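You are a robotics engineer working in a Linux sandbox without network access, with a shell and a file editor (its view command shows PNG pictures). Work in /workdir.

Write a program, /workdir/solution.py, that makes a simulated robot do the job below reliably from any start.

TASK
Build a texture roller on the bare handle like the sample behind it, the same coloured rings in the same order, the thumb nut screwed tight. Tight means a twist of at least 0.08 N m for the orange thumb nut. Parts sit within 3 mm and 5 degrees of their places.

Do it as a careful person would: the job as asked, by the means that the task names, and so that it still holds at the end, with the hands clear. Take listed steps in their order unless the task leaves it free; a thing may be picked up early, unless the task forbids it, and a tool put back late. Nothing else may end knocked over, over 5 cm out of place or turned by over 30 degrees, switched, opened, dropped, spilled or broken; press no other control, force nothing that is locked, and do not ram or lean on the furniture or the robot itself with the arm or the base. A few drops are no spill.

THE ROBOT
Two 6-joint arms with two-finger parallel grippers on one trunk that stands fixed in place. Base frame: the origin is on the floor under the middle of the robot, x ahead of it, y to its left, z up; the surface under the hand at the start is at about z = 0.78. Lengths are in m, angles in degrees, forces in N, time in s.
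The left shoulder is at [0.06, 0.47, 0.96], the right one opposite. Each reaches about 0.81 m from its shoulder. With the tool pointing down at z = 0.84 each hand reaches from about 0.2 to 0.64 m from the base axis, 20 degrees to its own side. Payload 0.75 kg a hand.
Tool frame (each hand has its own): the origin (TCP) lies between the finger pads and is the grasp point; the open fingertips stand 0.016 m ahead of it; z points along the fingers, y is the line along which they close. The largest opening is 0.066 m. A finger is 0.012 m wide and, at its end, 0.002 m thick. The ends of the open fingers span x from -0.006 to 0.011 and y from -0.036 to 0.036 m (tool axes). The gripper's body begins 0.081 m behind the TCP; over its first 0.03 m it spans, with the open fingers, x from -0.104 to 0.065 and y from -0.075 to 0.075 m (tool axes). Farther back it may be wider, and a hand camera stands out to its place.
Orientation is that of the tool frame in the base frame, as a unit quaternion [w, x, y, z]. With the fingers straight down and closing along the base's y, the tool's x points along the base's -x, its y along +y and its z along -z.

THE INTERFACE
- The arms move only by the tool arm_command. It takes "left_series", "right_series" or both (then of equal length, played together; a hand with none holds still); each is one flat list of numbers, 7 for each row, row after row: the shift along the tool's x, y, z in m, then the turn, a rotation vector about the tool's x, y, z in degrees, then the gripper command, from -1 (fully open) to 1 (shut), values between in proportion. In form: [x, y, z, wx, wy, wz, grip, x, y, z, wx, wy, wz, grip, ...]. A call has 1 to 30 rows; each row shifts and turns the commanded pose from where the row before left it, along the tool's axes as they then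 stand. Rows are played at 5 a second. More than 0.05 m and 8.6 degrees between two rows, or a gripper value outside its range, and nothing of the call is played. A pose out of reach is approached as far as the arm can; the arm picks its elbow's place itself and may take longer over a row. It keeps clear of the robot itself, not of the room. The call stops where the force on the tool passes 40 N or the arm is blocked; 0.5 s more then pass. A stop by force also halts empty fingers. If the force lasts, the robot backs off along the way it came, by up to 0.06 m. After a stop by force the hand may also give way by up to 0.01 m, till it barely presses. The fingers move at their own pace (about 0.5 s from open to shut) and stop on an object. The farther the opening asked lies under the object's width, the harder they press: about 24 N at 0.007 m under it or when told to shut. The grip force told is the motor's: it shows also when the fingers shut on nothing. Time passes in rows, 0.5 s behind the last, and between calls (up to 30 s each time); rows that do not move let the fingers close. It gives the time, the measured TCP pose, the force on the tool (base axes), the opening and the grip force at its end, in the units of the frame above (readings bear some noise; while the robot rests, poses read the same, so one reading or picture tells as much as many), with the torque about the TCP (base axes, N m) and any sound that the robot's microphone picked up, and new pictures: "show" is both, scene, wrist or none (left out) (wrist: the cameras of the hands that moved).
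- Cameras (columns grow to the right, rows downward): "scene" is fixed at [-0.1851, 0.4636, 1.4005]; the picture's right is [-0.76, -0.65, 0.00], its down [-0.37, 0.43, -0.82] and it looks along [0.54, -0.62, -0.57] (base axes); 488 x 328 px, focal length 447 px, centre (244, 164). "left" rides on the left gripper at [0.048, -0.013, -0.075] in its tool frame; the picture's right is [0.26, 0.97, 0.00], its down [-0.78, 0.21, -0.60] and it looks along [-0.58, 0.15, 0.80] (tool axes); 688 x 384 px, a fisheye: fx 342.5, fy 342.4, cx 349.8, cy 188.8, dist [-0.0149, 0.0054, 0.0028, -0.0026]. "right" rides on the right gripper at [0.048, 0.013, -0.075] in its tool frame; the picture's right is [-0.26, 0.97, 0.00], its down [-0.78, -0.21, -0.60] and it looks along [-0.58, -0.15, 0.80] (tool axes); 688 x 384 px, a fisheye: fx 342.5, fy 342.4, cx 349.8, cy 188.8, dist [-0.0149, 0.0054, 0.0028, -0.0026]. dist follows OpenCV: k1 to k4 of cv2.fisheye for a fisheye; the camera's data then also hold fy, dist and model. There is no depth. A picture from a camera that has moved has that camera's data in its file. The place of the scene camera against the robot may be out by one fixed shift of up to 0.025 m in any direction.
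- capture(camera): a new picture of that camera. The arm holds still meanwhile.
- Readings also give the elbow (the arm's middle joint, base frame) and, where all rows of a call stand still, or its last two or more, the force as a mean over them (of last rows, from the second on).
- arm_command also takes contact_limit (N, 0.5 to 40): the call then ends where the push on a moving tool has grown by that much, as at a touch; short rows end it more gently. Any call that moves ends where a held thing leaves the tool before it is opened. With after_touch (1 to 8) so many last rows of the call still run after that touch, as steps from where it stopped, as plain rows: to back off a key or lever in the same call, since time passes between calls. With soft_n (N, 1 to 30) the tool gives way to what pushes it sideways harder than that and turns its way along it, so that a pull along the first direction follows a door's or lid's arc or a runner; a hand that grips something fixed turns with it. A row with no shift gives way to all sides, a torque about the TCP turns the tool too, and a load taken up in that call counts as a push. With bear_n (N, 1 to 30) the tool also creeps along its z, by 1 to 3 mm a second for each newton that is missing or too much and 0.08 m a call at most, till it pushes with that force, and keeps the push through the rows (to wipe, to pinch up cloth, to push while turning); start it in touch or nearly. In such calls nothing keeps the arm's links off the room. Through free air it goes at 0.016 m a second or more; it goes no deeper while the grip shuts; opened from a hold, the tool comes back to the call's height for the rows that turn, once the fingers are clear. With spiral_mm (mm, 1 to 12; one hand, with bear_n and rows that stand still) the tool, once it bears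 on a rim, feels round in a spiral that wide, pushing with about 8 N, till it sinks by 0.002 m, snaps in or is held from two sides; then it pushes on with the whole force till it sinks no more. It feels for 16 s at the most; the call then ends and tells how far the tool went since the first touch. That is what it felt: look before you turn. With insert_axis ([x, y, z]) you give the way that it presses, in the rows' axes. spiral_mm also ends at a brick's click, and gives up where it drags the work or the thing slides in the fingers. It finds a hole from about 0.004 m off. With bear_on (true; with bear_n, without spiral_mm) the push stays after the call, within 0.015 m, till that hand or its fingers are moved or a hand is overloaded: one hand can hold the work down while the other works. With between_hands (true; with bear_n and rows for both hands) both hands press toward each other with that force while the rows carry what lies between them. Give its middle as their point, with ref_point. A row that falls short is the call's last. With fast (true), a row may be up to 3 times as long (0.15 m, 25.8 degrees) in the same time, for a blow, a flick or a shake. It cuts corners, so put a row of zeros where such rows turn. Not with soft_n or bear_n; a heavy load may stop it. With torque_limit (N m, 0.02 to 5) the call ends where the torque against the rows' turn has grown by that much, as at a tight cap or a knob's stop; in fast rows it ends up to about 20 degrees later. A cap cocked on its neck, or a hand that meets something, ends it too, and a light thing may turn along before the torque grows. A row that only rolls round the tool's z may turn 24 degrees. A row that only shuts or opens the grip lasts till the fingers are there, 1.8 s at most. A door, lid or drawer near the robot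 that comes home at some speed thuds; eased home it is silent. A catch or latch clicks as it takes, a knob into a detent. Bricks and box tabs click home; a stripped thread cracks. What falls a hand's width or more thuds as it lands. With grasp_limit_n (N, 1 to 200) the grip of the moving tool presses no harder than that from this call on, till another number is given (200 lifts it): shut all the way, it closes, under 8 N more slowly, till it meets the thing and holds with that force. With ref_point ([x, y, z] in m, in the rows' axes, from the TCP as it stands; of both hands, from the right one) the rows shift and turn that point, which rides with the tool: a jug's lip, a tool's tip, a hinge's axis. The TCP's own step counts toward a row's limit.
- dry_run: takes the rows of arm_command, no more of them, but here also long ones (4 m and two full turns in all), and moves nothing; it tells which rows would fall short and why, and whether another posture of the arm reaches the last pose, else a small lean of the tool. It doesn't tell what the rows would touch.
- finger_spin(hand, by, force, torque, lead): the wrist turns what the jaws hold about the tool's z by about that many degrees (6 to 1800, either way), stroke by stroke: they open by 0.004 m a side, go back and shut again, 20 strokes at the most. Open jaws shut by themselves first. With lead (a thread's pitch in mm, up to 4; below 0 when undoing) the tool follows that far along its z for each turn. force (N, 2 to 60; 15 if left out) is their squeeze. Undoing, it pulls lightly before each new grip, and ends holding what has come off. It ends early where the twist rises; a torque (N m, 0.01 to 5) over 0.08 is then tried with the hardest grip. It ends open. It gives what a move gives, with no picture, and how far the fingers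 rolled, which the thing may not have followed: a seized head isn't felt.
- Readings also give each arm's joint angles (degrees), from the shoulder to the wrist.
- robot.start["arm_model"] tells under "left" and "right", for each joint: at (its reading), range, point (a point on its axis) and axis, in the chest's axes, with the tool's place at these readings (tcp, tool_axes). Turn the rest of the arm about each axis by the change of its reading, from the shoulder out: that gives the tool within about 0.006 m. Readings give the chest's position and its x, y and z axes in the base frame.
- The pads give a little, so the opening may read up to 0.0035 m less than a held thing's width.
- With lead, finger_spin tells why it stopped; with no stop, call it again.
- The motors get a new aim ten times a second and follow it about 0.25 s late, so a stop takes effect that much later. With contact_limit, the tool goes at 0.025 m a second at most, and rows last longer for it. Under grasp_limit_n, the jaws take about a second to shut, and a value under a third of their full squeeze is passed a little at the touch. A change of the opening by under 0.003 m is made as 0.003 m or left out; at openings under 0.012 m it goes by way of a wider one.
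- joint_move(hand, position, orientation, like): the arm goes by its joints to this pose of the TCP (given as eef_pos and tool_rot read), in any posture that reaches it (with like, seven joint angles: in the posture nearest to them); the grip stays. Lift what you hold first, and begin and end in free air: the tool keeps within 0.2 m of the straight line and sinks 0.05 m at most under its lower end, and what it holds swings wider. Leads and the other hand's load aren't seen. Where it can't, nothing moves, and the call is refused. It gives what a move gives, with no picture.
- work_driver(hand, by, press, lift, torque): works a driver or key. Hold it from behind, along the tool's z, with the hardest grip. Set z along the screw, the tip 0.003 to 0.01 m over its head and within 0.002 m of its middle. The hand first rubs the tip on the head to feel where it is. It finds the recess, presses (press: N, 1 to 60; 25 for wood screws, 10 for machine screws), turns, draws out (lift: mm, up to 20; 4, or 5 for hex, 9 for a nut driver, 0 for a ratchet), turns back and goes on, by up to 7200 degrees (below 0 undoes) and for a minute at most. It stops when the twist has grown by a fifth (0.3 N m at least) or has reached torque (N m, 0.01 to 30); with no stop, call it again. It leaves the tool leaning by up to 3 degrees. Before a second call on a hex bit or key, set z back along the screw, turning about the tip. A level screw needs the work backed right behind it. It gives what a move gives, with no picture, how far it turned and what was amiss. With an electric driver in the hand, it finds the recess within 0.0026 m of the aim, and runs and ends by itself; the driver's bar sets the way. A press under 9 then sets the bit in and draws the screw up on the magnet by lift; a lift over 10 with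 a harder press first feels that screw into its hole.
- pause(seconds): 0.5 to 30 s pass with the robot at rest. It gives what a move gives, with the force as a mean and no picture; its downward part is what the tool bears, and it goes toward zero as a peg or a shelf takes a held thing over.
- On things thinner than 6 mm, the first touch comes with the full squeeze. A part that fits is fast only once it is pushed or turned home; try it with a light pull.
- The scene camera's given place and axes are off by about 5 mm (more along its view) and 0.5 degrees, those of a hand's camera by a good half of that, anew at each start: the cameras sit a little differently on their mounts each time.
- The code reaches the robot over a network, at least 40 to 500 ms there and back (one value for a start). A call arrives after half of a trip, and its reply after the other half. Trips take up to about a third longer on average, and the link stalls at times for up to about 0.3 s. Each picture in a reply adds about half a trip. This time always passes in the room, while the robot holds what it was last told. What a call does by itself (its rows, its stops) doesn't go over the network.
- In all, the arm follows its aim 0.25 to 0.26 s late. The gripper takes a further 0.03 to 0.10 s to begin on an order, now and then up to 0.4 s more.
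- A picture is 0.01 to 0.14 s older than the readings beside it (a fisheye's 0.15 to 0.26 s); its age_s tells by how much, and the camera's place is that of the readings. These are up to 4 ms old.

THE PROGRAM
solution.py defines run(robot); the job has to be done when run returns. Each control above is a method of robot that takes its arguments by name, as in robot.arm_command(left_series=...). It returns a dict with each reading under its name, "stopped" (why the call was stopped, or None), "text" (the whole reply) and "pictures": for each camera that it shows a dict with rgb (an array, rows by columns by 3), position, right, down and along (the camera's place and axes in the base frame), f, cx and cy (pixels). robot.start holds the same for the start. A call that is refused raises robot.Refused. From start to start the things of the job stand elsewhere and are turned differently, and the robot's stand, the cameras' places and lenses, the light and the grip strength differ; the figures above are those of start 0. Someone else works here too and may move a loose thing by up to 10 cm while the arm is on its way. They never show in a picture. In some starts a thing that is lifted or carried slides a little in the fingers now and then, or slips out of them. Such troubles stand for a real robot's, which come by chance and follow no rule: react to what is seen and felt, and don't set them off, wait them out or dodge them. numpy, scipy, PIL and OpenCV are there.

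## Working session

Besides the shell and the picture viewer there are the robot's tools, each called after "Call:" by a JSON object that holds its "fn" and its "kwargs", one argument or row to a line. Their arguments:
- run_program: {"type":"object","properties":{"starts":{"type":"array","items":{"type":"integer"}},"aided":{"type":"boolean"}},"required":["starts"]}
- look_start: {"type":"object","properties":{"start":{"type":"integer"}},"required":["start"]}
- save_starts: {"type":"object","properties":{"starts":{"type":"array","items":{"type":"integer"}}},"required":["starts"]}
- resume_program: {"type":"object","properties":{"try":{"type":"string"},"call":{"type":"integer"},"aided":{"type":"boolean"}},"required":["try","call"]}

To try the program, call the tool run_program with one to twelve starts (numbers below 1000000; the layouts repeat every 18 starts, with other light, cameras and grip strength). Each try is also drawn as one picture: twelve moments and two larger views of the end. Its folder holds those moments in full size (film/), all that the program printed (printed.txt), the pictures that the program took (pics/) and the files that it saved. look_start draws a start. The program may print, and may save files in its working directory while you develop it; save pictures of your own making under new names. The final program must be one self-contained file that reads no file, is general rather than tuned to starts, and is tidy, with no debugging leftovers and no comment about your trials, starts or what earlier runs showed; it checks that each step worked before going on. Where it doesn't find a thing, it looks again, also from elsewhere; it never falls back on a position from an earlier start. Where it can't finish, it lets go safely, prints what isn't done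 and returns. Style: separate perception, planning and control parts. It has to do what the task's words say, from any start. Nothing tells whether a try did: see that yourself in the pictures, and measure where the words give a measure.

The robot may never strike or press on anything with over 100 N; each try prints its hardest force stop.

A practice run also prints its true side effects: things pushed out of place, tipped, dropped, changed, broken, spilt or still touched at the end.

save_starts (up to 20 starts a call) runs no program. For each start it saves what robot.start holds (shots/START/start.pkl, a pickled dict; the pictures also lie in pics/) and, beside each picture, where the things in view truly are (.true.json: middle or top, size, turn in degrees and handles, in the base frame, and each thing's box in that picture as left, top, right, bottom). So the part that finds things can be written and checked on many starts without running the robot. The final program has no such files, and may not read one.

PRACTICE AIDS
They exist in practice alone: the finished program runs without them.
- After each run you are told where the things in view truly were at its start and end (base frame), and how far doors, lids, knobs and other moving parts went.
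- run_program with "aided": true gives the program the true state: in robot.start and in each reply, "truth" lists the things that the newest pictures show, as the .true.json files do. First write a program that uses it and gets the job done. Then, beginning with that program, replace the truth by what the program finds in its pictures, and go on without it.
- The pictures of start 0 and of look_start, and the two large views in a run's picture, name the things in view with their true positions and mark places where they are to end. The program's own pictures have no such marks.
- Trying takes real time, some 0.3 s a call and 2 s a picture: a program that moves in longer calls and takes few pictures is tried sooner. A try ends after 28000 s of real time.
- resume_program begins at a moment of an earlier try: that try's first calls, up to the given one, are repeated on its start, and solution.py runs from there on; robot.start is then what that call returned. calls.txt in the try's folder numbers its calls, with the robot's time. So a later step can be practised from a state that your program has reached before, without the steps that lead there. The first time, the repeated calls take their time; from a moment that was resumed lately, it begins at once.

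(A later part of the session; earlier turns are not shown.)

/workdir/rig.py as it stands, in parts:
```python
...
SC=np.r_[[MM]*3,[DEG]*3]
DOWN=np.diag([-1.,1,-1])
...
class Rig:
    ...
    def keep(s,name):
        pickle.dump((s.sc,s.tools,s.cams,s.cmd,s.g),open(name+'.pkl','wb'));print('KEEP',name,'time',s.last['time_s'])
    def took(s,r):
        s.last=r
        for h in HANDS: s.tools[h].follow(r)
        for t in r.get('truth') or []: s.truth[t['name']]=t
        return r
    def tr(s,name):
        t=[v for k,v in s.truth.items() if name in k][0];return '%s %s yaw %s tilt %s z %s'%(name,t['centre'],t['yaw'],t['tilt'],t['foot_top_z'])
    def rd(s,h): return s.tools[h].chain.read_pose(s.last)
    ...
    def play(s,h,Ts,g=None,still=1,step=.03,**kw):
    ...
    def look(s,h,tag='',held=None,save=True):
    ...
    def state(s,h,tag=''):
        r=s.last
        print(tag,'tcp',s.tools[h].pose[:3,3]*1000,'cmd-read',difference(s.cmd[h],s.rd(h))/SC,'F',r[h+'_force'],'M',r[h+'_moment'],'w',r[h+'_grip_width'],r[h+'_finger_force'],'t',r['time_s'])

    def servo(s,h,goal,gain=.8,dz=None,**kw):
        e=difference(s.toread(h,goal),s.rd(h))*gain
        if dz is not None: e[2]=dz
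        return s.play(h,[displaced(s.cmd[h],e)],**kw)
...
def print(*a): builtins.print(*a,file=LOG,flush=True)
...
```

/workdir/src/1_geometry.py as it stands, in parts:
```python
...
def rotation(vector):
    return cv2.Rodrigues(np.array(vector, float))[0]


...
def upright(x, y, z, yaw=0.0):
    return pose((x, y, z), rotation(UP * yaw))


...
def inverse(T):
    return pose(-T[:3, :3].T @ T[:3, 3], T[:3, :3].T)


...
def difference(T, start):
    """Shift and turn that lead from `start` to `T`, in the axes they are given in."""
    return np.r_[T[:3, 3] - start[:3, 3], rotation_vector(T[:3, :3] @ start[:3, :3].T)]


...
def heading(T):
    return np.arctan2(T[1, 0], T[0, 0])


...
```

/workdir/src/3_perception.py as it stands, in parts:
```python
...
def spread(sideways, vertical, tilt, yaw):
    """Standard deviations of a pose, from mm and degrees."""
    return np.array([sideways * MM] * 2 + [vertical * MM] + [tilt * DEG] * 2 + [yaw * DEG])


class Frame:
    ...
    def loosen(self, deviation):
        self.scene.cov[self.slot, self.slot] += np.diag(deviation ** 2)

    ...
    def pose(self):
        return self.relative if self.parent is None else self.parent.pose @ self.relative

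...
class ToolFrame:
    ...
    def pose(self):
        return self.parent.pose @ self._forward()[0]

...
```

```bash
cd /workdir; cat runs/010_start0/log.txt
```

```text
    [ -0.05   0.04 103.84] [2.8, 5.4, 3.4] nut [0.316, 0.015, 0.903] yaw -28.0 tilt 3 z [0.895, 0.91]
    [ -0.31  -0.05 101.75] [2.4, 4.7, 3.8] nut [0.316, 0.015, 0.9] yaw -28.0 tilt 3 z [0.893, 0.908]
    [-0.35 -0.52 98.46] [3.4, 5.8, 2.1] nut [0.316, 0.015, 0.897] yaw -28.0 tilt 3 z [0.89, 0.905]
released [ 0.48 -0.19 96.17] nut [0.317, 0.014, 0.894] yaw -28.0 tilt 0 z [0.887, 0.901] handle [0.316, -0.053, 0.84] yaw -90.0 tilt 0 z [0.789, 0.891]
KEEP rel time 348.4
stroke 0 2 [ 0.23  0.38 -0.9   0.22  0.34  0.  ] [-0.03  0.04 97.25] nut [0.317, 0.014, 0.894] yaw -28.0 tilt 0 z [0.887, 0.901] handle [0.316, -0.053, 0.84] yaw -90.0 tilt 0 z [0.789, 0.891]
 tcp [317.47  14.79 907.15] cmd-read [-0.93  1.26  1.81  0.57  0.38  0.19] F [-8.0, -13.7, -2.0] M [0.15, -0.2, -0.03] w 0.037 0.0 t 354.1
 shut tcp [317.42  14.76 907.28] cmd-read [-0.93  1.16  1.61  0.41  0.1   0.18] F [-5.2, -10.2, 0.4] M [0.2, -0.11, -0.01] w 0.025 24.2 t 355.5
    q7 -91.98449681715971 [0.15, -0.07, 0.02] [-3.7, -8.5, 0.2] None 357.1 []
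    q7 -32.01746434702888 [0.16, -0.06, 0.0] [-3.9, -7.9, 0.5] None 358.3 []
    q7 27.798199454151106 [0.24, -0.12, 0.02] [-8.6, -13.8, -0.6] None 359.6 []
    q7 87.89910485462025 [0.18, -0.09, 0.04] [-7.7, -13.6, -0.9] None 360.8 []
    q7 147.8268623013212 [-0.07, 0.06, 0.04] [-0.5, -0.1, 3.1] None 362.1 []
 turned [-0.14  0.03 96.92] nut [0.317, 0.015, 0.894] yaw 32.0 tilt 0 z [0.886, 0.901] handle [0.317, -0.053, 0.84] yaw -90.0 tilt 0 z [0.789, 0.892]
stroke 1 0 [-0.21 -0.17 -0.52 -0.12  0.16 -0.  ] [-0.22 -0.12 96.6 ] nut [0.317, 0.015, 0.893] yaw 32.0 tilt 0 z [0.886, 0.9] handle [0.317, -0.053, 0.84] yaw -90.0 tilt 0 z [0.789, 0.891]
 tcp [317.96  15.92 906.1 ] cmd-read [-1.43  0.36  2.81  0.52  0.05  0.64] F [-6.0, -8.8, -1.6] M [0.19, -0.13, -0.06] w 0.037 0.0 t 367.2
 shut tcp [318.61  16.1  905.8 ] cmd-read [-2.03  0.16  3.11  0.37  0.14  0.4 ] F [-3.6, -6.0, -0.7] M [0.29, -0.16, -0.01] w 0.025 23.8 t 369.1
    q7 -90.21598522362554 [0.11, -0.01, 0.02] [1.2, 2.2, 2.9] None 370.3 []
    q7 -30.092788546389865 [0.11, -0.01, 0.0] [-3.4, -6.5, 0.5] None 371.5 []
    q7 29.71067050422125 [0.18, -0.08, 0.02] [-7.2, -11.6, 0.1] None 372.9 []
    q7 89.79370767054635 [-0.16, -0.01, 0.01] [3.4, 6.3, 5.0] None 374.1 []
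    q7 149.9066116382321 [-0.04, 0.03, 0.06] [-0.3, -1.8, 0.7] None 375.4 []
 turned [-0.24 -0.17 95.91] nut [0.317, 0.014, 0.893] yaw 93.0 tilt 0 z [0.886, 0.9] handle [0.317, -0.053, 0.84] yaw -91.0 tilt 0 z [0.789, 0.891]
stroke 2 2 [-0.51  0.31  0.57  0.11  0.1  -0.  ] [-0.29 -0.28 95.51] nut [0.317, 0.014, 0.893] yaw 93.0 tilt 0 z [0.886, 0.9] handle [0.317, -0.053, 0.84] yaw -91.0 tilt 0 z [0.789, 0.891]
 tcp [318.43  15.19 903.94] cmd-read [-2.64 -0.18  5.44  0.45  0.11  0.14] F [1.8, 4.2, 0.0] M [0.07, -0.13, -0.02] w 0.037 0.1 t 383.2
 shut tcp [318.09  14.91 903.95] cmd-read [-2.24  0.12  5.44  0.56  0.14  0.14] F [-3.5, -6.2, 0.1] M [0.25, -0.17, -0.02] w 0.025 23.5 t 384.6
    q7 -90.21748767809864 [0.34, -0.09, 0.02] [-6.5, -10.6, 0.6] None 385.8 []
    q7 -30.295989836755748 [0.0, 0.02, -0.02] [1.3, 3.1, -0.6] None 387.0 []
    q7 29.597437839089274 [-0.07, 0.07, 0.06] [3.9, 7.2, 1.6] None 388.2 []
    q7 89.61082285141485 [-0.24, 0.22, 0.02] [6.1, 11.0, 5.5] None 389.4 []
    q7 149.790799913375 [0.35, -0.1, -0.03] [-4.7, -8.0, 0.3] None 390.6 []
 turned [-0.31 -0.38 94.92] nut [0.316, 0.013, 0.893] yaw 154.0 tilt 0 z [0.886, 0.9] handle [0.316, -0.054, 0.841] yaw -90.0 tilt 0 z [0.79, 0.892]
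stroke 3 7 [ 0.62 -0.09  1.77  0.18  0.01 -0.  ] [-0.32 -0.26 94.41] nut [0.317, 0.014, 0.892] yaw 154.0 tilt 0 z [0.885, 0.899] handle [0.316, -0.054, 0.84] yaw -90.0 tilt 0 z [0.789, 0.891]
 tcp [316.5   15.05 901.6 ] cmd-read [-2.55  1.32 14.99  1.65 -0.23  0.23] F [9.0, 15.2, -0.1] M [-0.2, 0.1, 0.03] w 0.037 0.0 t 404.4
 shut tcp [316.14  14.87 902.04] cmd-read [-2.15  1.52 14.49  1.68 -0.34  0.22] F [0.3, 0.3, 0.1] M [0.28, -0.22, 0.03] w 0.025 24.0 t 405.9
    q7 -90.10924206900553 [0.39, -0.14, -0.01] [-1.2, -2.0, -0.1] None 407.1 []
    q7 -29.906094562877687 [-0.11, 0.14, 0.03] [6.4, 11.6, 0.1] None 408.3 []
    q7 29.80728979514829 [0.28, -0.18, 0.01] [5.9, 9.7, 0.3] None 409.5 []
    q7 89.88394989346678 [0.39, -0.16, 0.01] [1.4, 3.5, -0.2] None 410.7 []
    q7 149.9123146570879 [0.34, -0.19, -0.02] [-0.7, -4.3, 0.0] None 411.9 []
 turned [-0.33 -0.38 94.61] nut [0.315, 0.014, 0.893] yaw -144.0 tilt 1 z [0.886, 0.901] handle [0.316, -0.054, 0.842] yaw -90.0 tilt 1 z [0.791, 0.893]
stroke 4 6 [-0.37 -0.14  1.18  0.13 -0.22  0.  ] [-0.47 -0.25 94.82] nut [0.317, 0.014, 0.891] yaw -144.0 tilt 0 z [0.884, 0.898] handle [0.317, -0.054, 0.84] yaw -90.0 tilt 0 z [0.789, 0.891]
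 tcp [318.79  15.18 902.55] cmd-read [-3.14  0.98  0.83  0.19 -0.04  0.39] F [-4.1, -8.6, -0.4] M [0.16, -0.03, 0.0] w 0.037 0.1 t 423.9
 shut tcp [318.58  15.31 902.6 ] cmd-read [-2.94  0.88  0.83  0.26  0.11  0.14] F [-4.4, -8.7, -0.1] M [0.28, 0.0, 0.0] w 0.0248 24.1 t 425.3
    q7 -90.40546162565835 [-0.03, 0.09, 0.04] [-0.9, -2.3, 1.8] None 426.7 []
    q7 -30.614981494738732 [-0.05, -0.14, 0.01] [0.7, 1.6, 3.9] None 427.9 []
    q7 29.20540835705114 [-0.25, 0.1, 0.02] [-0.3, -0.1, 4.3] None 429.1 []
    q7 89.49670548152842 [0.05, 0.02, 0.0] [1.8, 2.8, 3.1] None 430.4 []
    q7 149.50527929750228 [0.31, -0.08, 0.01] [-5.0, -9.9, 0.1] None 431.6 []
 turned [-0.69 -0.24 92.69] nut [0.318, 0.014, 0.89] yaw -82.0 tilt 1 z [0.883, 0.897] handle [0.317, -0.053, 0.84] yaw -90.0 tilt 0 z [0.789, 0.891]
stroke 5 5 [ 0.17 -0.13 -0.43 -0.09  0.02  0.  ] [-0.8  -0.08 92.86] nut [0.317, 0.014, 0.89] yaw -83.0 tilt 0 z [0.883, 0.897] handle [0.317, -0.054, 0.84] yaw -90.0 tilt 0 z [0.789, 0.891]
 tcp [318.22  14.94 902.09] cmd-read [ 0.15  0.21 15.79  1.63 -0.68  0.59] F [3.6, 7.6, -2.3] M [0.08, 0.03, 0.0] w 0.0366 0.0 t 442.7
 shut tcp [318.48  14.81 902.26] cmd-read [-0.15  0.41 15.59  1.48 -0.6   0.45] F [8.2, 14.4, -0.3] M [-0.27, 0.14, 0.0] w 0.0246 24.1 t 444.1
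    q7 -90.81380412043899 [0.33, -0.21, 0.0] [-2.4, -4.3, -0.4] None 445.7 []
    q7 -30.788843648086875 [0.21, -0.13, 0.03] [0.8, -0.1, -1.0] None 447.0 []
    q7 29.012277656802222 [0.23, -0.14, -0.01] [-1.0, -2.0, 0.4] None 448.2 []
    q7 89.08234741031133 [-0.06, 0.09, 0.02] [5.3, 10.5, 0.2] None 449.4 []
    q7 149.10343443201378 [-0.12, 0.1, 0.0] [7.6, 13.4, 0.2] None 450.6 []
 turned [-0.91 -0.1  92.4 ] nut [0.318, 0.013, 0.891] yaw -20.0 tilt 1 z [0.884, 0.898] handle [0.317, -0.054, 0.841] yaw -90.0 tilt 1 z [0.789, 0.892]
stroke 6 7 [ 0.06 -0.66  0.95 -0.1   0.1   0.  ] [-0.93 -0.04 92.19] nut [0.317, 0.014, 0.889] yaw -20.0 tilt 0 z [0.882, 0.896] handle [0.317, -0.054, 0.84] yaw -90.0 tilt 0 z [0.789, 0.891]
 tcp [317.91  15.35 900.08] cmd-read [-3.49 -0.68  0.44  0.17  0.46  0.17] F [2.1, 3.7, 2.5] M [-0.23, 0.04, 0.04] w 0.0374 0.1 t 464.6
 shut tcp [318.19  14.92 899.94] cmd-read [-3.79 -0.28  0.54  0.09  0.31  0.28] F [-3.2, -3.9, 1.2] M [0.23, -0.22, 0.0] w 0.0243 23.7 t 466.0
    q7 -89.90036447541316 [-0.05, -0.05, 0.08] [4.5, 5.7, 6.1] None 467.6 []
    q7 -30.20982391810837 [0.22, -0.23, 0.01] [-2.2, -3.4, 0.8] None 468.8 []
    q7 29.897997403170415 [-0.11, 0.01, 0.05] [1.7, 2.0, 6.7] None 470.0 []
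    q7 90.08375123616723 [0.45, -0.1, 0.04] [-6.1, -10.4, 0.3] None 471.2 []
    q7 149.78451354673982 [-0.16, -0.02, 0.06] [0.3, -0.7, 1.3] None 472.4 []
 turned [-1.07 -0.06 90.92] nut [0.316, 0.014, 0.889] yaw 42.0 tilt 0 z [0.882, 0.896] handle [0.316, -0.054, 0.84] yaw -90.0 tilt 0 z [0.789, 0.891]
stroke 7 7 [-1.32 -0.55 -1.49 -0.11  0.37 -0.  ] [-1.12  0.06 90.83] nut [0.317, 0.014, 0.888] yaw 42.0 tilt 0 z [0.881, 0.895] handle [0.316, -0.054, 0.84] yaw -90.0 tilt 0 z [0.789, 0.891]
 tcp [318.92  15.31 901.09] cmd-read [-2.64  2.47 14.28  1.65 -0.43  0.17] F [4.2, 6.6, -3.3] M [0.02, -0.02, 0.01] w 0.0374 0.1 t 486.4
 shut tcp [318.89  15.39 901.25] cmd-read [-2.64  2.37 14.08  1.54 -0.46  0.17] F [8.7, 16.1, 0.6] M [-0.22, 0.16, 0.01] w 0.0243 24.1 t 487.8
    q7 -90.80873919826888 [0.21, -0.04, 0.1] [3.7, 6.6, 0.7] None 489.0 []
    q7 -29.97992237520077 [0.06, -0.11, 0.03] [-0.9, -1.2, -0.5] None 490.4 []
    q7 14.598612237608515 [-0.13, 0.14, -0.04] [2.3, 3.9, 1.9] stopped in row 3 (right hand): the held thing left the tool; the commanded pose is now the measured one 491.9 []
 turned [-0.93 -0.01 92.81] nut [0.318, 0.032, 0.889] yaw -28.0 tilt 11 z [0.879, 0.899] handle [0.316, -0.043, 0.854] yaw -91.0 tilt 11 z [0.789, 0.919]
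time_s: 491.9
left_eef_pos: [0.29, 0.2547, 1.0061]
left_tool_rot: [-0.027, -0.001, 0.998, -0.057]
left_force: [-0.6, 0.9, 0.6]
left_moment: [-0.02, 0.0, -0.01]
left_grip_width: 0.0518
left_finger_force: 0.1
left_joint angles: [38.7, -8.4, 0.0, 110.2, 7.2, 76.8, 37.1]
left_elbow: [0.072, 0.4611, 1.265]
right_eef_pos: [0.3154, 0.0148, 0.9059]
right_tool_rot: [-0.011, -0.387, 0.921, 0.035]
right_force: [2.3, 3.9, 1.9]
right_moment: [-0.13, 0.14, -0.04]
right_grip_width: 0.0
right_finger_force: 17.0
right_joint angles: [60.8, 42.0, 0.0, 55.3, 4.0, 81.3, 14.6]
right_elbow: [0.179, -0.256, 1.1428]
right joints allow a turn about the tool's z of: [160.0, -190.0]
chest position: [-0.0, -0.0, 0.9601]
chest axes: [[1.0, 0.0, 0.0], [0.0, 1.0, 0.0], [0.0, 0.0, 1.0]]
stopped in row 3 (right hand): the held thing left the tool; the commanded pose is now the measured one
KEEP tight time 491.9
[-0.11, 0.13, -0.02] [1.9, 2.1, 0.1] [60.8, 42.0, 0.0, 55.3, 3.9, 81.3, 14.6]
[-0.11, 0.13, -0.02] [2.6, 2.2, 0.7] [60.8, 42.0, 0.0, 55.4, 3.9, 81.2, 14.6]
[-0.07, 0.08, 0.0] [1.4, 2.9, 1.1] [60.8, 41.9, 0.0, 55.4, 3.9, 81.2, 14.6]
```

```bash
cd /workdir; grep -n "348\.[0-9] s" runs/010_start0/calls.txt; cat > solution.py <<'EOF'
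import sys; sys.path.insert(0,'/workdir')
from rig import *
def run(robot):
    R=Rig(robot,'/workdir/runs/010_start0/rel.pkl');th=R.th;h='right';c=th['nut'];H=th['handle'];t=R.tools[h]
    def rel(): return (inverse(H.pose)@c.pose)[:3,3]*1000
    def roll(a,g,step=23,**kw):
        n=int(np.ceil(abs(a)/step));rows=[0,0,0,0,0,a/n,g]*n
        r=robot.arm_command(**{h+'_series':rows},**kw);R.took(r);R.cmd[h]=R.cmd[h]@pose(R=rotation(UP*a*DEG));return r
    def q7(): return t.joints[5]/DEG
    def want(x=.0005):
        T=H.pose@upright(0,0,rel()[2]/1000+.019);return T@pose(R=rotation(UP*(heading(t.pose)-heading(T)+np.pi))@DOWN)@pose([-x,0,0])
    def centre(x=.0005):
        for j in range(10):
            e=difference(want(x),t.pose)
            if np.linalg.norm(e[:2])<.0007 and e[2]>-.0015 and np.linalg.norm(e[3:5])<.7*DEG: break
            R.servo(h,want(x),.7,dz=min(0,e[2]*.5))
        print('centre',j,difference(want(x),t.pose)/SC,rel(),R.tr('nut'),R.tr('handle'));R.state(h)
    for k in range(7):
        roll(-150-q7(),R.g[h]);c.loosen(spread(.1,.5,.3,1));R.look(h,'back')
        centre()
        R.play(h,[],g=1,still=3)
        r=roll(300,1,torque_limit=.1);print('    q7',q7(),r[h+'_moment'],r[h+'_force'],r['stopped'],r['time_s'])
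        R.play(h,[],g=1-.037/.033,still=3);c.loosen(spread(.1,1,.3,1));H.loosen(spread(.5,.1,1,.1));R.look(h,'turned');print(' turned',rel(),R.tr('nut'),R.tr('handle'))
    roll(-100-q7(),R.g[h]);R.look(h,'back');R.keep('near')
    centre(.003);R.play(h,[],g=1,still=3)
    for i in range(70):
        T=R.cmd[h]@pose([.003,0,0])@pose(R=rotation(UP*2*DEG))@pose([-.003,0,0])
        r=R.play(h,[T],still=2)
        print(i,round(q7(),1),difference(R.cmd[h],R.rd(h))/SC,r[h+'_moment'],r[h+'_grip_width'],r['stopped'],[l for l in r['text'].split('\n') if 'ound' in l],end='') if 0 else None
        R.truth.update({x['name']:x for x in robot.capture(camera=h)['truth']}) if r[h+'_moment'][2]>.06 or i%5==0 else None
        print(i,round(q7(),1),difference(R.cmd[h],R.rd(h))/SC,r[h+'_moment'],r[h+'_grip_width'],r['stopped'],[l for l in r['text'].split('\n') if 'ound' in l],R.tr('nut'),R.tr('handle')[22:])
        if r['stopped']: break
EOF
```

```text
331:331 348.4 s arm_command
332:332 348.5 s capture
```

Call:
{"fn": "resume_program", "kwargs": {
  "try": "010_start0",
  "call": 332,
  "aided": true
}}

```text
start 0: the program ran to its end; ended at 544 s after 191 calls; force stops 0; side effects: tr nut is still touched; picture: runs/011_start0/film.png
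truly, at the start (base frame, m): square core middle [0.266, -0.146, 0.822], turned -45.0 degrees; blue texture ring middle [0.368, 0.203, 0.795], turned -90.0 degrees; yellow texture ring middle [0.446, 0.123, 0.795], turned -90.0 degrees; red texture ring middle [0.29, 0.203, 0.795], turned -90.0 degrees; green texture ring middle [0.29, 0.123, 0.795], turned -90.0 degrees; black texture ring middle [0.446, 0.203, 0.795], turned -90.0 degrees; white end disc middle [0.418, -0.257, 0.799], turned -90.0 degrees; steel washer middle [0.323, -0.193, 0.798], turned -90.0 degrees; orange thumb nut middle [0.349, -0.396, 0.787], turned -26.0 degrees; bare roller handle middle [0.318, -0.053, 0.84], turned -90.0 degrees; sample roller middle [0.446, -0.049, 0.842], turned -90.0 degrees; roller board middle [0.368, -0.025, 0.79], turned -90.0 degrees; purple texture ring middle [0.368, 0.123, 0.795], turned -90.0 degrees; black marker middle [0.553, -0.298, 0.788], turned -137.0 degrees; black ink pad lid middle [0.593, -0.124, 0.794], turned -138.0 degrees; black ink pad middle [0.593, -0.124, 0.787], turned -138.0 degrees
truly, at the end (base frame, m): blue texture ring middle [0.316, 0.015, 0.818], turned -48.0 degrees; yellow texture ring middle [0.316, 0.015, 0.83], turned -48.0 degrees; red texture ring middle [0.316, 0.015, 0.842], turned -48.0 degrees; green texture ring middle [0.316, 0.015, 0.854], turned -49.0 degrees; black texture ring middle [0.316, 0.015, 0.866], turned -49.0 degrees; white end disc middle [0.316, 0.015, 0.875], turned -109.0 degrees; steel washer middle [0.316, 0.014, 0.879], turned -92.0 degrees; orange thumb nut middle [0.316, 0.015, 0.888], turned -28.0 degrees; bare roller handle middle [0.316, -0.053, 0.84], turned -90.0 degrees; roller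 board middle [0.367, -0.026, 0.79], turned -90.0 degrees; sample roller middle [0.445, -0.05, 0.842], turned -90.0 degrees; purple texture ring middle [0.367, 0.122, 0.795], turned -90.0 degrees; black ink pad lid middle [0.593, -0.124, 0.794], turned -138.0 degrees; black ink pad middle [0.593, -0.124, 0.787], turned -138.0 degrees; sponge middle [0.64, 0.185, 0.796]; punch button middle [0.662, -0.157, 0.808], slid to -0.0 (shut 0.0, open 0.004)
truly, parts that move: punch button slides from 0 (shut) to 4 (open) mm: -0 at the start, -0 to -0 on the way, -0 at the end
```

```bash
cd /workdir; cut -c1-230 runs/011_start0/log.txt
```

```text
centre 3 [-0.24 -0.47 -1.47 -0.32 -0.04 -0.  ] [-0.04  0.05 97.23] nut [0.317, 0.014, 0.894] yaw -28.0 tilt 0 z [0.887, 0.901] handle [0.316, -0.053, 0.84] yaw -90.0 tilt 0 z [0.789, 0.891]
 tcp [317.52  15.37 906.7 ] cmd-read [-0.96  0.52  0.31  0.21  0.38  0.21] F [3.1, 4.6, 3.4] M [-0.26, 0.03, 0.04] w 0.037 0.1 t 354.7
    q7 147.88889830470256 [-0.21, 0.06, 0.05] [-1.1, -4.1, 0.9] None 359.9
 turned [-0.07  0.04 96.85] nut [0.317, 0.014, 0.893] yaw 32.0 tilt 0 z [0.886, 0.9] handle [0.317, -0.053, 0.84] yaw -91.0 tilt 0 z [0.789, 0.891]
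centre 3 [-0.1   0.12  2.01  0.1  -0.08 -0.  ] [-0.19 -0.08 96.73] nut [0.317, 0.014, 0.893] yaw 32.0 tilt 0 z [0.886, 0.9] handle [0.317, -0.053, 0.84] yaw -91.0 tilt 0 z [0.789, 0.891]
 tcp [317.65  15.16 902.71] cmd-read [-3.99  0.61  4.71  0.39 -0.17  0.31] F [4.0, 5.5, 0.7] M [0.1, 0.08, 0.0] w 0.037 0.0 t 368.5
    q7 150.20096750417184 [-0.03, 0.01, 0.03] [-0.1, -0.7, 0.6] None 373.3
 turned [-0.2  -0.11 95.62] nut [0.317, 0.014, 0.893] yaw 94.0 tilt 0 z [0.886, 0.9] handle [0.317, -0.054, 0.84] yaw -90.0 tilt 0 z [0.789, 0.891]
centre 3 [ 0.33  0.25  2.56  0.06 -0.13 -0.  ] [-0.28 -0.12 95.59] nut [0.317, 0.014, 0.893] yaw 94.0 tilt 0 z [0.886, 0.9] handle [0.317, -0.054, 0.84] yaw -90.0 tilt 0 z [0.789, 0.891]
 tcp [317.14  14.7  901.  ] cmd-read [-1.44  0.8   6.5   0.93 -0.09  0.16] F [2.3, 5.6, 1.8] M [-0.27, 0.03, 0.01] w 0.037 0.1 t 382.2
    q7 149.39972767053635 [0.01, 0.05, -0.02] [0.6, -0.6, 0.2] None 387.4
 turned [-0.29 -0.19 94.41] nut [0.317, 0.014, 0.892] yaw 155.0 tilt 0 z [0.885, 0.899] handle [0.317, -0.054, 0.84] yaw -90.0 tilt 0 z [0.789, 0.891]
centre 0 [-0.17 -0.14  2.38  0.07 -0.23  0.  ] [-0.38 -0.12 94.54] nut [0.317, 0.014, 0.892] yaw 155.0 tilt 0 z [0.885, 0.899] handle [0.317, -0.054, 0.84] yaw -90.0 tilt 0 z [0.789, 0.891]
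 tcp [317.4   14.83 900.13] cmd-read [-1.94  0.3   7.    0.68 -0.04  0.51] F [4.7, 9.0, 1.1] M [-0.14, 0.19, -0.01] w 0.037 0.1 t 392.7
    q7 149.58658446902254 [-0.04, 0.16, 0.0] [0.3, -1.6, 0.8] None 398.4
 turned [-0.38 -0.22 93.48] nut [0.317, 0.014, 0.891] yaw -143.0 tilt 0 z [0.884, 0.898] handle [0.317, -0.053, 0.84] yaw -90.0 tilt 0 z [0.789, 0.891]
centre 0 [-0.2  -0.16  0.05 -0.05 -0.19  0.  ] [-0.45 -0.13 93.63] nut [0.317, 0.014, 0.891] yaw -143.0 tilt 0 z [0.884, 0.898] handle [0.317, -0.053, 0.84] yaw -90.0 tilt 0 z [0.789, 0.891]
 tcp [317.52  15.2  901.54] cmd-read [-1.54  0.1   5.3   0.68 -0.05  0.45] F [-2.7, -3.1, -0.5] M [0.04, -0.04, -0.01] w 0.0368 0.1 t 403.8
    q7 149.78548780086743 [-0.04, 0.19, 0.05] [0.1, -3.8, 0.2] None 409.6
 turned [-0.49 -0.2  92.67] nut [0.317, 0.014, 0.89] yaw -82.0 tilt 0 z [0.883, 0.897] handle [0.317, -0.053, 0.84] yaw -91.0 tilt 0 z [0.789, 0.891]
centre 0 [ 0.32  0.38  0.89  0.03 -0.35  0.  ] [-0.58 -0.08 92.84] nut [0.317, 0.014, 0.89] yaw -82.0 tilt 0 z [0.883, 0.897] handle [0.317, -0.053, 0.84] yaw -91.0 tilt 0 z [0.789, 0.891]
 tcp [317.61  14.51 899.91] cmd-read [-1.84  0.9   7.1   0.85 -0.24  0.69] F [1.2, 1.9, -0.8] M [0.03, -0.01, -0.01] w 0.0366 0.0 t 414.9
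    q7 149.88584117459916 [0.29, -0.08, -0.03] [-6.8, -11.4, 1.2] None 420.2
 turned [-0.54 -0.18 91.58] nut [0.317, 0.014, 0.889] yaw -20.0 tilt 0 z [0.882, 0.896] handle [0.316, -0.054, 0.84] yaw -90.0 tilt 0 z [0.789, 0.891]
centre 6 [-0.31  0.15  3.17  0.1  -0.03 -0.  ] [-0.59 -0.07 91.81] nut [0.317, 0.014, 0.889] yaw -20.0 tilt 0 z [0.882, 0.896] handle [0.316, -0.054, 0.84] yaw -90.0 tilt 0 z [0.789, 0.891]
 tcp [317.73  14.26 896.59] cmd-read [-1.04  0.38 10.3   1.27 -0.61  0.44] F [-3.6, -5.0, -3.8] M [0.21, -0.06, -0.04] w 0.0366 0.0 t 432.1
    q7 149.8948723421929 [0.23, -0.22, 0.02] [-0.8, -1.5, 0.3] None 437.3
 turned [-0.62 -0.12 90.84] nut [0.317, 0.014, 0.888] yaw 42.0 tilt 0 z [0.881, 0.895] handle [0.316, -0.054, 0.84] yaw -90.0 tilt 0 z [0.789, 0.891]
KEEP near time 442.1
centre 6 [-0.05 -0.56 -0.42  0.21 -0.05 -0.  ] [-0.62 -0.01 91.03] nut [0.317, 0.014, 0.888] yaw 42.0 tilt 0 z [0.881, 0.895] handle [0.316, -0.054, 0.84] yaw -90.0 tilt 0 z [0.789, 0.891]
 tcp [315.21  16.12 899.28] cmd-read [-3.93  1.59  1.59  0.49  0.04  0.38] F [-6.7, -13.1, -0.9] M [0.25, -0.02, 0.0] w 0.0374 0.1 t 448.6
0 -98.0 [-3.79  1.48  1.69  0.53  0.08 -0.11] [-0.03, 0.05, 0.06] 0.025 None [] nut [0.317, 0.015, 0.889] yaw 40.0 tilt 0 z [0.881, 0.896]  0.84] yaw -90.0 tilt 0 z [0.789, 0.891]
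1 -95.9 [-3.85  1.48  1.7   0.48  0.13 -0.13] [-0.08, 0.05, 0.04] 0.025 None [] nut [0.317, 0.015, 0.888] yaw 38.0 tilt 0 z [0.881, 0.896]  0.84] yaw -90.0 tilt 0 z [0.789, 0.891]
2 -93.9 [-3.81  1.47  1.7   0.4   0.06 -0.02] [-0.06, 0.1, 0.01] 0.025 None [] nut [0.317, 0.015, 0.888] yaw 36.0 tilt 0 z [0.881, 0.896]  0.84] yaw -90.0 tilt 0 z [0.789, 0.891]
3 -91.9 [-3.86  1.47  1.8   0.35  0.11 -0.12] [-0.06, 0.08, 0.02] 0.025 None [] nut [0.317, 0.015, 0.888] yaw 34.0 tilt 0 z [0.881, 0.896]  0.84] yaw -90.0 tilt 0 z [0.789, 0.891]
4 -89.7 [-3.61  1.36  1.9   0.38  0.01  0.12] [0.04, -0.03, 0.03] 0.025 None [] nut [0.317, 0.015, 0.888] yaw 32.0 tilt 0 z [0.881, 0.896]  0.84] yaw -90.0 tilt 0 z [0.789, 0.891]
5 -87.7 [-3.66  1.25  1.91  0.32  0.06  0.16] [-0.16, 0.14, 0.07] 0.025 None [] nut [0.317, 0.015, 0.888] yaw 30.0 tilt 0 z [0.881, 0.896]  0.84] yaw -90.0 tilt 0 z [0.789, 0.891]
6 -85.7 [-3.7   1.24  1.91  0.38  0.07  0.19] [-0.18, 0.16, 0.04] 0.025 None [] nut [0.317, 0.015, 0.888] yaw 28.0 tilt 0 z [0.881, 0.895]  0.84] yaw -90.0 tilt 0 z [0.789, 0.891]
7 -83.7 [-3.74  1.13  1.91  0.32  0.12  0.12] [-0.22, 0.17, 0.1] 0.025 None [] nut [0.317, 0.015, 0.888] yaw 26.0 tilt 0 z [0.881, 0.895]  0.84] yaw -90.0 tilt 0 z [0.789, 0.891]
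8 -81.7 [-3.68  1.21  1.91  0.27  0.18  0.04] [-0.23, 0.21, 0.08] 0.025 None [] nut [0.317, 0.015, 0.888] yaw 24.0 tilt 0 z [0.881, 0.895]  0.84] yaw -90.0 tilt 0 z [0.789, 0.891]
9 -79.8 [-3.71  1.29  1.91  0.18  0.12 -0.04] [-0.27, 0.15, 0.05] 0.025 None [] nut [0.317, 0.015, 0.888] yaw 22.0 tilt 0 z [0.881, 0.895]  0.84] yaw -90.0 tilt 0 z [0.789, 0.891]
10 -77.7 [-3.95  1.37  1.61  0.23  0.13  0.07] [-0.06, 0.04, 0.04] 0.025 None [] nut [0.317, 0.015, 0.888] yaw 20.0 tilt 0 z [0.881, 0.895]  0.84] yaw -90.0 tilt 0 z [0.789, 0.891]
11 -75.9 [-3.88  1.45  1.61  0.28  0.14 -0.08] [0.32, -0.22, 0.02] 0.025 None [] nut [0.317, 0.015, 0.888] yaw 18.0 tilt 0 z [0.881, 0.895]  0.84] yaw -90.0 tilt 0 z [0.789, 0.891]
12 -73.7 [-3.9   1.32  1.61  0.19  0.08  0.03] [-0.1, 0.02, 0.06] 0.025 None [] nut [0.317, 0.015, 0.888] yaw 16.0 tilt 0 z [0.881, 0.895]  0.84] yaw -90.0 tilt 0 z [0.789, 0.891]
13 -71.8 [-3.93  1.29  1.61  0.28  0.19  0.03] [-0.23, 0.18, 0.04] 0.025 None [] nut [0.317, 0.015, 0.888] yaw 14.0 tilt 0 z [0.881, 0.895]  0.84] yaw -90.0 tilt 0 z [0.789, 0.891]
14 -69.9 [-3.95  1.46  1.61  0.23  0.25 -0.11] [0.21, -0.04, 0.03] 0.025 None [] nut [0.317, 0.015, 0.888] yaw 12.0 tilt 0 z [0.881, 0.895]  0.84] yaw -90.0 tilt 0 z [0.789, 0.891]
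15 -67.6 [-3.87  1.43  1.61  0.24  0.14  0.19] [0.01, 0.04, 0.04] 0.025 None [] nut [0.317, 0.015, 0.888] yaw 10.0 tilt 0 z [0.881, 0.895]  0.84] yaw -90.0 tilt 0 z [0.789, 0.891]
16 -65.6 [-3.88  1.49  1.61  0.19  0.18  0.25] [0.14, -0.08, -0.03] 0.025 None [] nut [0.317, 0.015, 0.888] yaw 8.0 tilt 0 z [0.881, 0.895]  0.84] yaw -90.0 tilt 0 z [0.789, 0.891]
17 -63.8 [-3.8   1.45  1.61  0.34  0.13  0.14] [0.25, -0.24, 0.06] 0.025 None [] nut [0.317, 0.015, 0.888] yaw 6.0 tilt 0 z [0.881, 0.895]  0.84] yaw -90.0 tilt 0 z [0.789, 0.891]
18 -61.8 [-3.81  1.11  1.6   0.28  0.19 -0.01] [-0.19, 0.17, 0.04] 0.025 None [] nut [0.317, 0.015, 0.888] yaw 4.0 tilt 0 z [0.881, 0.895]  0.84] yaw -90.0 tilt 0 z [0.789, 0.891]
19 -59.9 [-3.82  1.07  1.6   0.23  0.23 -0.  ] [-0.23, 0.1, 0.05] 0.025 None [] nut [0.317, 0.015, 0.888] yaw 2.0 tilt 0 z [0.881, 0.895]  0.84] yaw -90.0 tilt 0 z [0.789, 0.891]
20 -57.7 [-3.83  1.12  1.6   0.32  0.07  0.09] [-0.17, 0.11, 0.07] 0.025 None [] nut [0.317, 0.015, 0.888] yaw 0.0 tilt 0 z [0.881, 0.895]  0.84] yaw -90.0 tilt 0 z [0.789, 0.891]
21 -55.7 [-3.74  1.17  1.6   0.42  0.15  0.2 ] [-0.14, 0.12, 0.09] 0.025 None [] nut [0.317, 0.015, 0.888] yaw -2.0 tilt 0 z [0.881, 0.895]  0.84] yaw -90.0 tilt 0 z [0.789, 0.891]
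22 -54.0 [-3.84  1.11  1.6   0.26  0.27 -0.24] [-0.3, 0.16, 0.08] 0.025 None [] nut [0.317, 0.015, 0.888] yaw -4.0 tilt 0 z [0.881, 0.895]  0.84] yaw -90.0 tilt 0 z [0.789, 0.891]
23 -52.2 [-3.85  1.25  1.59  0.33  0.1  -0.34] [0.22, -0.1, 0.06] 0.025 None [] nut [0.317, 0.015, 0.888] yaw -5.0 tilt 0 z [0.881, 0.895]  0.84] yaw -90.0 tilt 0 z [0.789, 0.891]
24 -50.0 [-3.85  1.19  1.99  0.45  0.17 -0.11] [-0.31, 0.16, 0.09] 0.025 None [] nut [0.317, 0.015, 0.888] yaw -8.0 tilt 0 z [0.881, 0.895]  0.84] yaw -90.0 tilt 0 z [0.789, 0.891]
25 -48.2 [-3.85  1.13  1.98  0.32  0.13 -0.29] [-0.25, 0.16, 0.16] 0.025 None [] nut [0.317, 0.015, 0.888] yaw -9.0 tilt 0 z [0.881, 0.895]  0.84] yaw -90.0 tilt 0 z [0.789, 0.891]
26 -46.1 [-3.85  1.16  1.98  0.43  0.21 -0.23] [-0.3, 0.2, 0.13] 0.025 None [] nut [0.317, 0.015, 0.888] yaw -11.0 tilt 0 z [0.881, 0.895]  0.84] yaw -90.0 tilt 0 z [0.789, 0.891]
27 -44.5 [-3.85  1.19  1.98  0.27  0.34 -0.75] [-0.28, 0.18, 0.15] 0.025 None [] nut [0.317, 0.015, 0.888] yaw -13.0 tilt 0 z [0.881, 0.895]  0.84] yaw -90.0 tilt 0 z [0.789, 0.891]
28 -42.4 [-3.85  1.11  1.97  0.41  0.24 -0.63] [-0.21, 0.14, 0.15] 0.025 None [] nut [0.317, 0.015, 0.888] yaw -15.0 tilt 0 z [0.881, 0.895]  0.84] yaw -90.0 tilt 0 z [0.789, 0.891]
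29 -40.5 [-4.15  1.03  1.77  0.28  0.2  -0.6 ] [-0.29, 0.18, 0.15] 0.025 None [] nut [0.317, 0.015, 0.888] yaw -17.0 tilt 0 z [0.881, 0.895]  0.84] yaw -90.0 tilt 0 z [0.789, 0.891]
30 -38.4 [-4.04  1.25  1.76  0.39  0.26 -0.56] [-0.19, 0.13, 0.17] 0.025 None [] nut [0.317, 0.015, 0.888] yaw -19.0 tilt 0 z [0.881, 0.895]  0.84] yaw -90.0 tilt 0 z [0.789, 0.891]
31 -36.9 [-4.04  1.26  1.76  0.33  0.32 -1.02] [-0.24, 0.15, 0.17] 0.025 None [] nut [0.317, 0.015, 0.888] yaw -20.0 tilt 0 z [0.881, 0.895]  0.84] yaw -90.0 tilt 0 z [0.789, 0.891]
32 -34.8 [-4.14  1.37  1.75  0.36  0.29 -0.91] [0.28, -0.22, 0.18] 0.025 None [] nut [0.317, 0.015, 0.888] yaw -22.0 tilt 0 z [0.881, 0.895]  0.84] yaw -90.0 tilt 0 z [0.789, 0.891]
33 -32.7 [-4.13  1.38  1.75  0.32  0.33 -0.8 ] [0.26, -0.22, 0.15] 0.025 None [] nut [0.317, 0.015, 0.888] yaw -24.0 tilt 0 z [0.881, 0.895]  0.84] yaw -90.0 tilt 0 z [0.789, 0.891]
34 -30.8 [-4.03  1.38  1.84  0.42  0.22 -0.94] [0.25, -0.22, 0.17] 0.025 None [] nut [0.317, 0.015, 0.888] yaw -26.0 tilt 0 z [0.881, 0.895]  0.84] yaw -90.0 tilt 0 z [0.789, 0.891]
35 -28.5 [-4.12  0.88  1.84  0.3   0.34 -0.66] [-0.22, 0.1, 0.18] 0.025 None [] nut [0.317, 0.015, 0.888] yaw -27.0 tilt 0 z [0.881, 0.895]  0.84] yaw -90.0 tilt 0 z [0.789, 0.891]
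36 -26.4 [-4.02  0.88  1.83  0.42  0.38 -0.55] [-0.2, 0.14, 0.15] 0.0248 None [] nut [0.317, 0.015, 0.888] yaw -27.0 tilt 0 z [0.881, 0.895]  0.84] yaw -90.0 tilt 0 z [0.789, 0.891]
37 -24.5 [-4.01  0.87  1.92  0.44  0.35 -0.69] [-0.27, 0.14, 0.16] 0.0246 None [] nut [0.317, 0.015, 0.888] yaw -27.0 tilt 0 z [0.881, 0.895]  0.84] yaw -90.0 tilt 0 z [0.789, 0.891]
38 -22.2 [-3.81  0.96  1.92  0.55  0.22 -0.34] [-0.16, 0.12, 0.11] 0.0245 None [] nut [0.317, 0.015, 0.888] yaw -27.0 tilt 0 z [0.881, 0.895]  0.84] yaw -90.0 tilt 0 z [0.789, 0.891]
39 -20.6 [-3.91  0.74  1.91  0.49  0.27 -0.71] [-0.25, 0.17, 0.16] 0.0245 None [] nut [0.317, 0.015, 0.888] yaw -27.0 tilt 0 z [0.881, 0.895]  0.84] yaw -90.0 tilt 0 z [0.789, 0.891]
40 -18.4 [-4.3   0.52  2.1   0.37  0.4  -0.59] [-0.3, 0.19, 0.2] 0.0243 None [] nut [0.317, 0.015, 0.888] yaw -28.0 tilt 0 z [0.881, 0.895]  0.84] yaw -91.0 tilt 0 z [0.789, 0.891]
41 -17.2 [-3.9   0.8   2.1   0.46  0.45 -1.28] [0.26, -0.23, 0.23] 0.0243 None [] nut [0.317, 0.015, 0.888] yaw -28.0 tilt 0 z [0.881, 0.895]  0.84] yaw -91.0 tilt 0 z [0.789, 0.891]
42 -15.3 [-3.9   0.77  2.19  0.48  0.41 -1.49] [0.16, -0.2, 0.26] 0.0243 None [] nut [0.317, 0.015, 0.888] yaw -28.0 tilt 0 z [0.881, 0.895]  0.84] yaw -91.0 tilt 0 z [0.789, 0.891]
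43 -13.9 [-3.8   0.84  2.18  0.41  0.47 -2.02] [0.2, -0.13, 0.36] 0.0243 None [] nut [0.317, 0.015, 0.888] yaw -29.0 tilt 0 z [0.881, 0.895]  0.84] yaw -91.0 tilt 0 z [0.789, 0.891]
44 -12.2 [-3.8   0.71  2.17  0.42  0.43 -2.31] [0.2, -0.18, 0.39] 0.0245 None [] nut [0.317, 0.015, 0.888] yaw -29.0 tilt 0 z [0.881, 0.896]  0.84] yaw -91.0 tilt 0 z [0.789, 0.891]
45 -9.6 [-3.7   0.67  2.17  0.55  0.43 -1.67] [0.03, -0.08, 0.34] 0.0246 None [] nut [0.317, 0.015, 0.888] yaw -29.0 tilt 1 z [0.881, 0.896]  0.84] yaw -91.0 tilt 1 z [0.789, 0.891]
46 -7.6 [-3.81  0.73  2.26  0.5   0.47 -1.7 ] [0.2, -0.18, 0.29] 0.0248 None [] nut [0.317, 0.015, 0.888] yaw -29.0 tilt 0 z [0.881, 0.896]  0.84] yaw -91.0 tilt 1 z [0.789, 0.891]
47 -5.6 [-3.61  0.79  2.25  0.51  0.42 -1.79] [0.25, -0.14, 0.28] 0.025 None [] nut [0.316, 0.015, 0.888] yaw -29.0 tilt 1 z [0.881, 0.896]  0.84] yaw -91.0 tilt 1 z [0.789, 0.891]
48 -3.0 [-3.72  0.75  2.34  0.58  0.51 -1.21] [0.14, -0.21, 0.21] 0.025 None [] nut [0.317, 0.015, 0.888] yaw -29.0 tilt 1 z [0.881, 0.896]  0.84] yaw -91.0 tilt 1 z [0.789, 0.891]
49 -1.0 [-4.43  0.7   2.44  0.34  0.44 -1.04] [-0.25, 0.19, 0.17] 0.025 None [] nut [0.317, 0.015, 0.888] yaw -28.0 tilt 0 z [0.881, 0.895]  0.84] yaw -91.0 tilt 0 z [0.789, 0.891]
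50 1.0 [-3.94  1.14  2.43  0.45  0.44 -0.94] [0.23, -0.26, 0.18] 0.025 None [] nut [0.317, 0.014, 0.888] yaw -28.0 tilt 0 z [0.881, 0.896]  0.84] yaw -91.0 tilt 0 z [0.789, 0.891]
51 3.1 [-3.55  1.49  2.02  0.56  0.18 -0.85] [0.22, -0.24, 0.16] 0.025 None [] nut [0.316, 0.014, 0.889] yaw -28.0 tilt 1 z [0.882, 0.896]  0.84] yaw -91.0 tilt 1 z [0.789, 0.891]
52 5.3 [-3.46  1.43  2.11  0.67  0.17 -0.64] [-0.05, 0.07, 0.14] 0.0248 None [] nut [0.316, 0.014, 0.889] yaw -28.0 tilt 1 z [0.881, 0.896]  0.84] yaw -91.0 tilt 1 z [0.789, 0.891]
53 7.5 [-3.48  1.16  2.2   0.62  0.21 -0.59] [-0.16, 0.1, 0.17] 0.0246 None [] nut [0.316, 0.014, 0.888] yaw -28.0 tilt 1 z [0.881, 0.896]  0.84] yaw -91.0 tilt 1 z [0.789, 0.891]
54 9.6 [-3.5   1.    2.3   0.67  0.3  -0.54] [-0.22, 0.15, 0.12] 0.0245 None [] nut [0.316, 0.014, 0.888] yaw -28.0 tilt 1 z [0.881, 0.896]  0.84] yaw -91.0 tilt 1 z [0.789, 0.891]
55 11.0 [-3.92  0.83  2.39  0.5   0.31 -0.99] [-0.21, 0.16, 0.21] 0.0245 None [] nut [0.316, 0.015, 0.888] yaw -28.0 tilt 1 z [0.881, 0.896]  0.84] yaw -91.0 tilt 1 z [0.789, 0.891]
56 13.1 [-5.04  0.46  2.38  0.42  0.46 -0.73] [-0.27, 0.24, 0.24] 0.0243 None [] nut [0.317, 0.015, 0.888] yaw -28.0 tilt 0 z [0.881, 0.895]  0.84] yaw -91.0 tilt 0 z [0.789, 0.891]
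57 14.6 [-4.97  0.39  2.37  0.35  0.52 -1.34] [0.19, -0.15, 0.3] 0.0243 None [] nut [0.317, 0.015, 0.888] yaw -29.0 tilt 0 z [0.881, 0.895]  0.84] yaw -91.0 tilt 0 z [0.789, 0.891]
58 16.1 [-4.79  0.41  2.36  0.4   0.62 -1.85] [0.1, -0.06, 0.38] 0.0243 None [] nut [0.317, 0.015, 0.888] yaw -29.0 tilt 0 z [0.881, 0.895]  0.84] yaw -91.0 tilt 0 z [0.789, 0.891]
59 17.7 [-4.63  0.43  2.36  0.42  0.46 -2.26] [0.2, -0.09, 0.41] 0.0245 None [] nut [0.317, 0.015, 0.888] yaw -29.0 tilt 1 z [0.881, 0.896]  0.84] yaw -91.0 tilt 1 z [0.789, 0.891]
60 20.4 [-4.46  0.55  2.35  0.43  0.38 -1.58] [0.09, -0.07, 0.33] 0.0246 None [] nut [0.316, 0.015, 0.888] yaw -29.0 tilt 1 z [0.881, 0.896]  0.84] yaw -91.0 tilt 1 z [0.789, 0.891]
61 22.2 [-3.8   0.77  2.64  0.63  0.4  -1.73] [0.18, -0.2, 0.31] 0.0248 None [] nut [0.316, 0.015, 0.888] yaw -29.0 tilt 1 z [0.881, 0.896]  0.84] yaw -91.0 tilt 1 z [0.789, 0.891]
62 24.4 [-3.73  0.69  2.63  0.69  0.47 -1.59] [-0.09, 0.15, 0.31] 0.025 None [] nut [0.316, 0.015, 0.888] yaw -29.0 tilt 1 z [0.881, 0.896]  0.84] yaw -91.0 tilt 1 z [0.789, 0.891]
63 26.8 [-5.08  0.5   2.62  0.44  0.43 -1.05] [-0.03, 0.1, 0.25] 0.025 None [] nut [0.317, 0.015, 0.888] yaw -29.0 tilt 0 z [0.881, 0.895]  0.84] yaw -91.0 tilt 0 z [0.789, 0.891]
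64 28.6 [-3.42  0.71  2.42  0.69  0.21 -1.28] [0.18, -0.22, 0.25] 0.025 None [] nut [0.316, 0.015, 0.889] yaw -28.0 tilt 1 z [0.881, 0.896]  0.84] yaw -91.0 tilt 1 z [0.789, 0.891]
65 31.1 [-3.37  0.52  2.41  0.65  0.25 -0.89] [-0.2, 0.14, 0.24] 0.025 None [] nut [0.315, 0.015, 0.889] yaw -28.0 tilt 1 z [0.881, 0.896]  0.84] yaw -91.0 tilt 1 z [0.789, 0.891]
66 33.2 [-3.82  0.43  2.5   0.61  0.29 -0.74] [-0.15, 0.16, 0.21] 0.025 None [] nut [0.316, 0.015, 0.889] yaw -28.0 tilt 1 z [0.881, 0.896]  0.84] yaw -91.0 tilt 1 z [0.789, 0.891]
67 35.5 [-4.38  0.63  2.59  0.65  0.46 -0.4 ] [-0.2, 0.19, 0.14] 0.0248 None [] nut [0.316, 0.015, 0.888] yaw -28.0 tilt 1 z [0.881, 0.896]  0.84] yaw -91.0 tilt 1 z [0.789, 0.891]
68 37.6 [-4.04  0.94  2.68  0.43  0.22 -0.18] [0.12, -0.25, 0.11] 0.0246 None [] nut [0.315, 0.015, 0.888] yaw -28.0 tilt 1 z [0.881, 0.896]  0.84] yaw -90.0 tilt 1 z [0.789, 0.891]
69 39.2 [-5.2   0.74  2.98  0.26  0.26 -0.53] [-0.19, 0.19, 0.18] 0.0245 None [] nut [0.316, 0.015, 0.888] yaw -28.0 tilt 0 z [0.881, 0.895]  0.84] yaw -90.0 tilt 0 z [0.789, 0.891]
```

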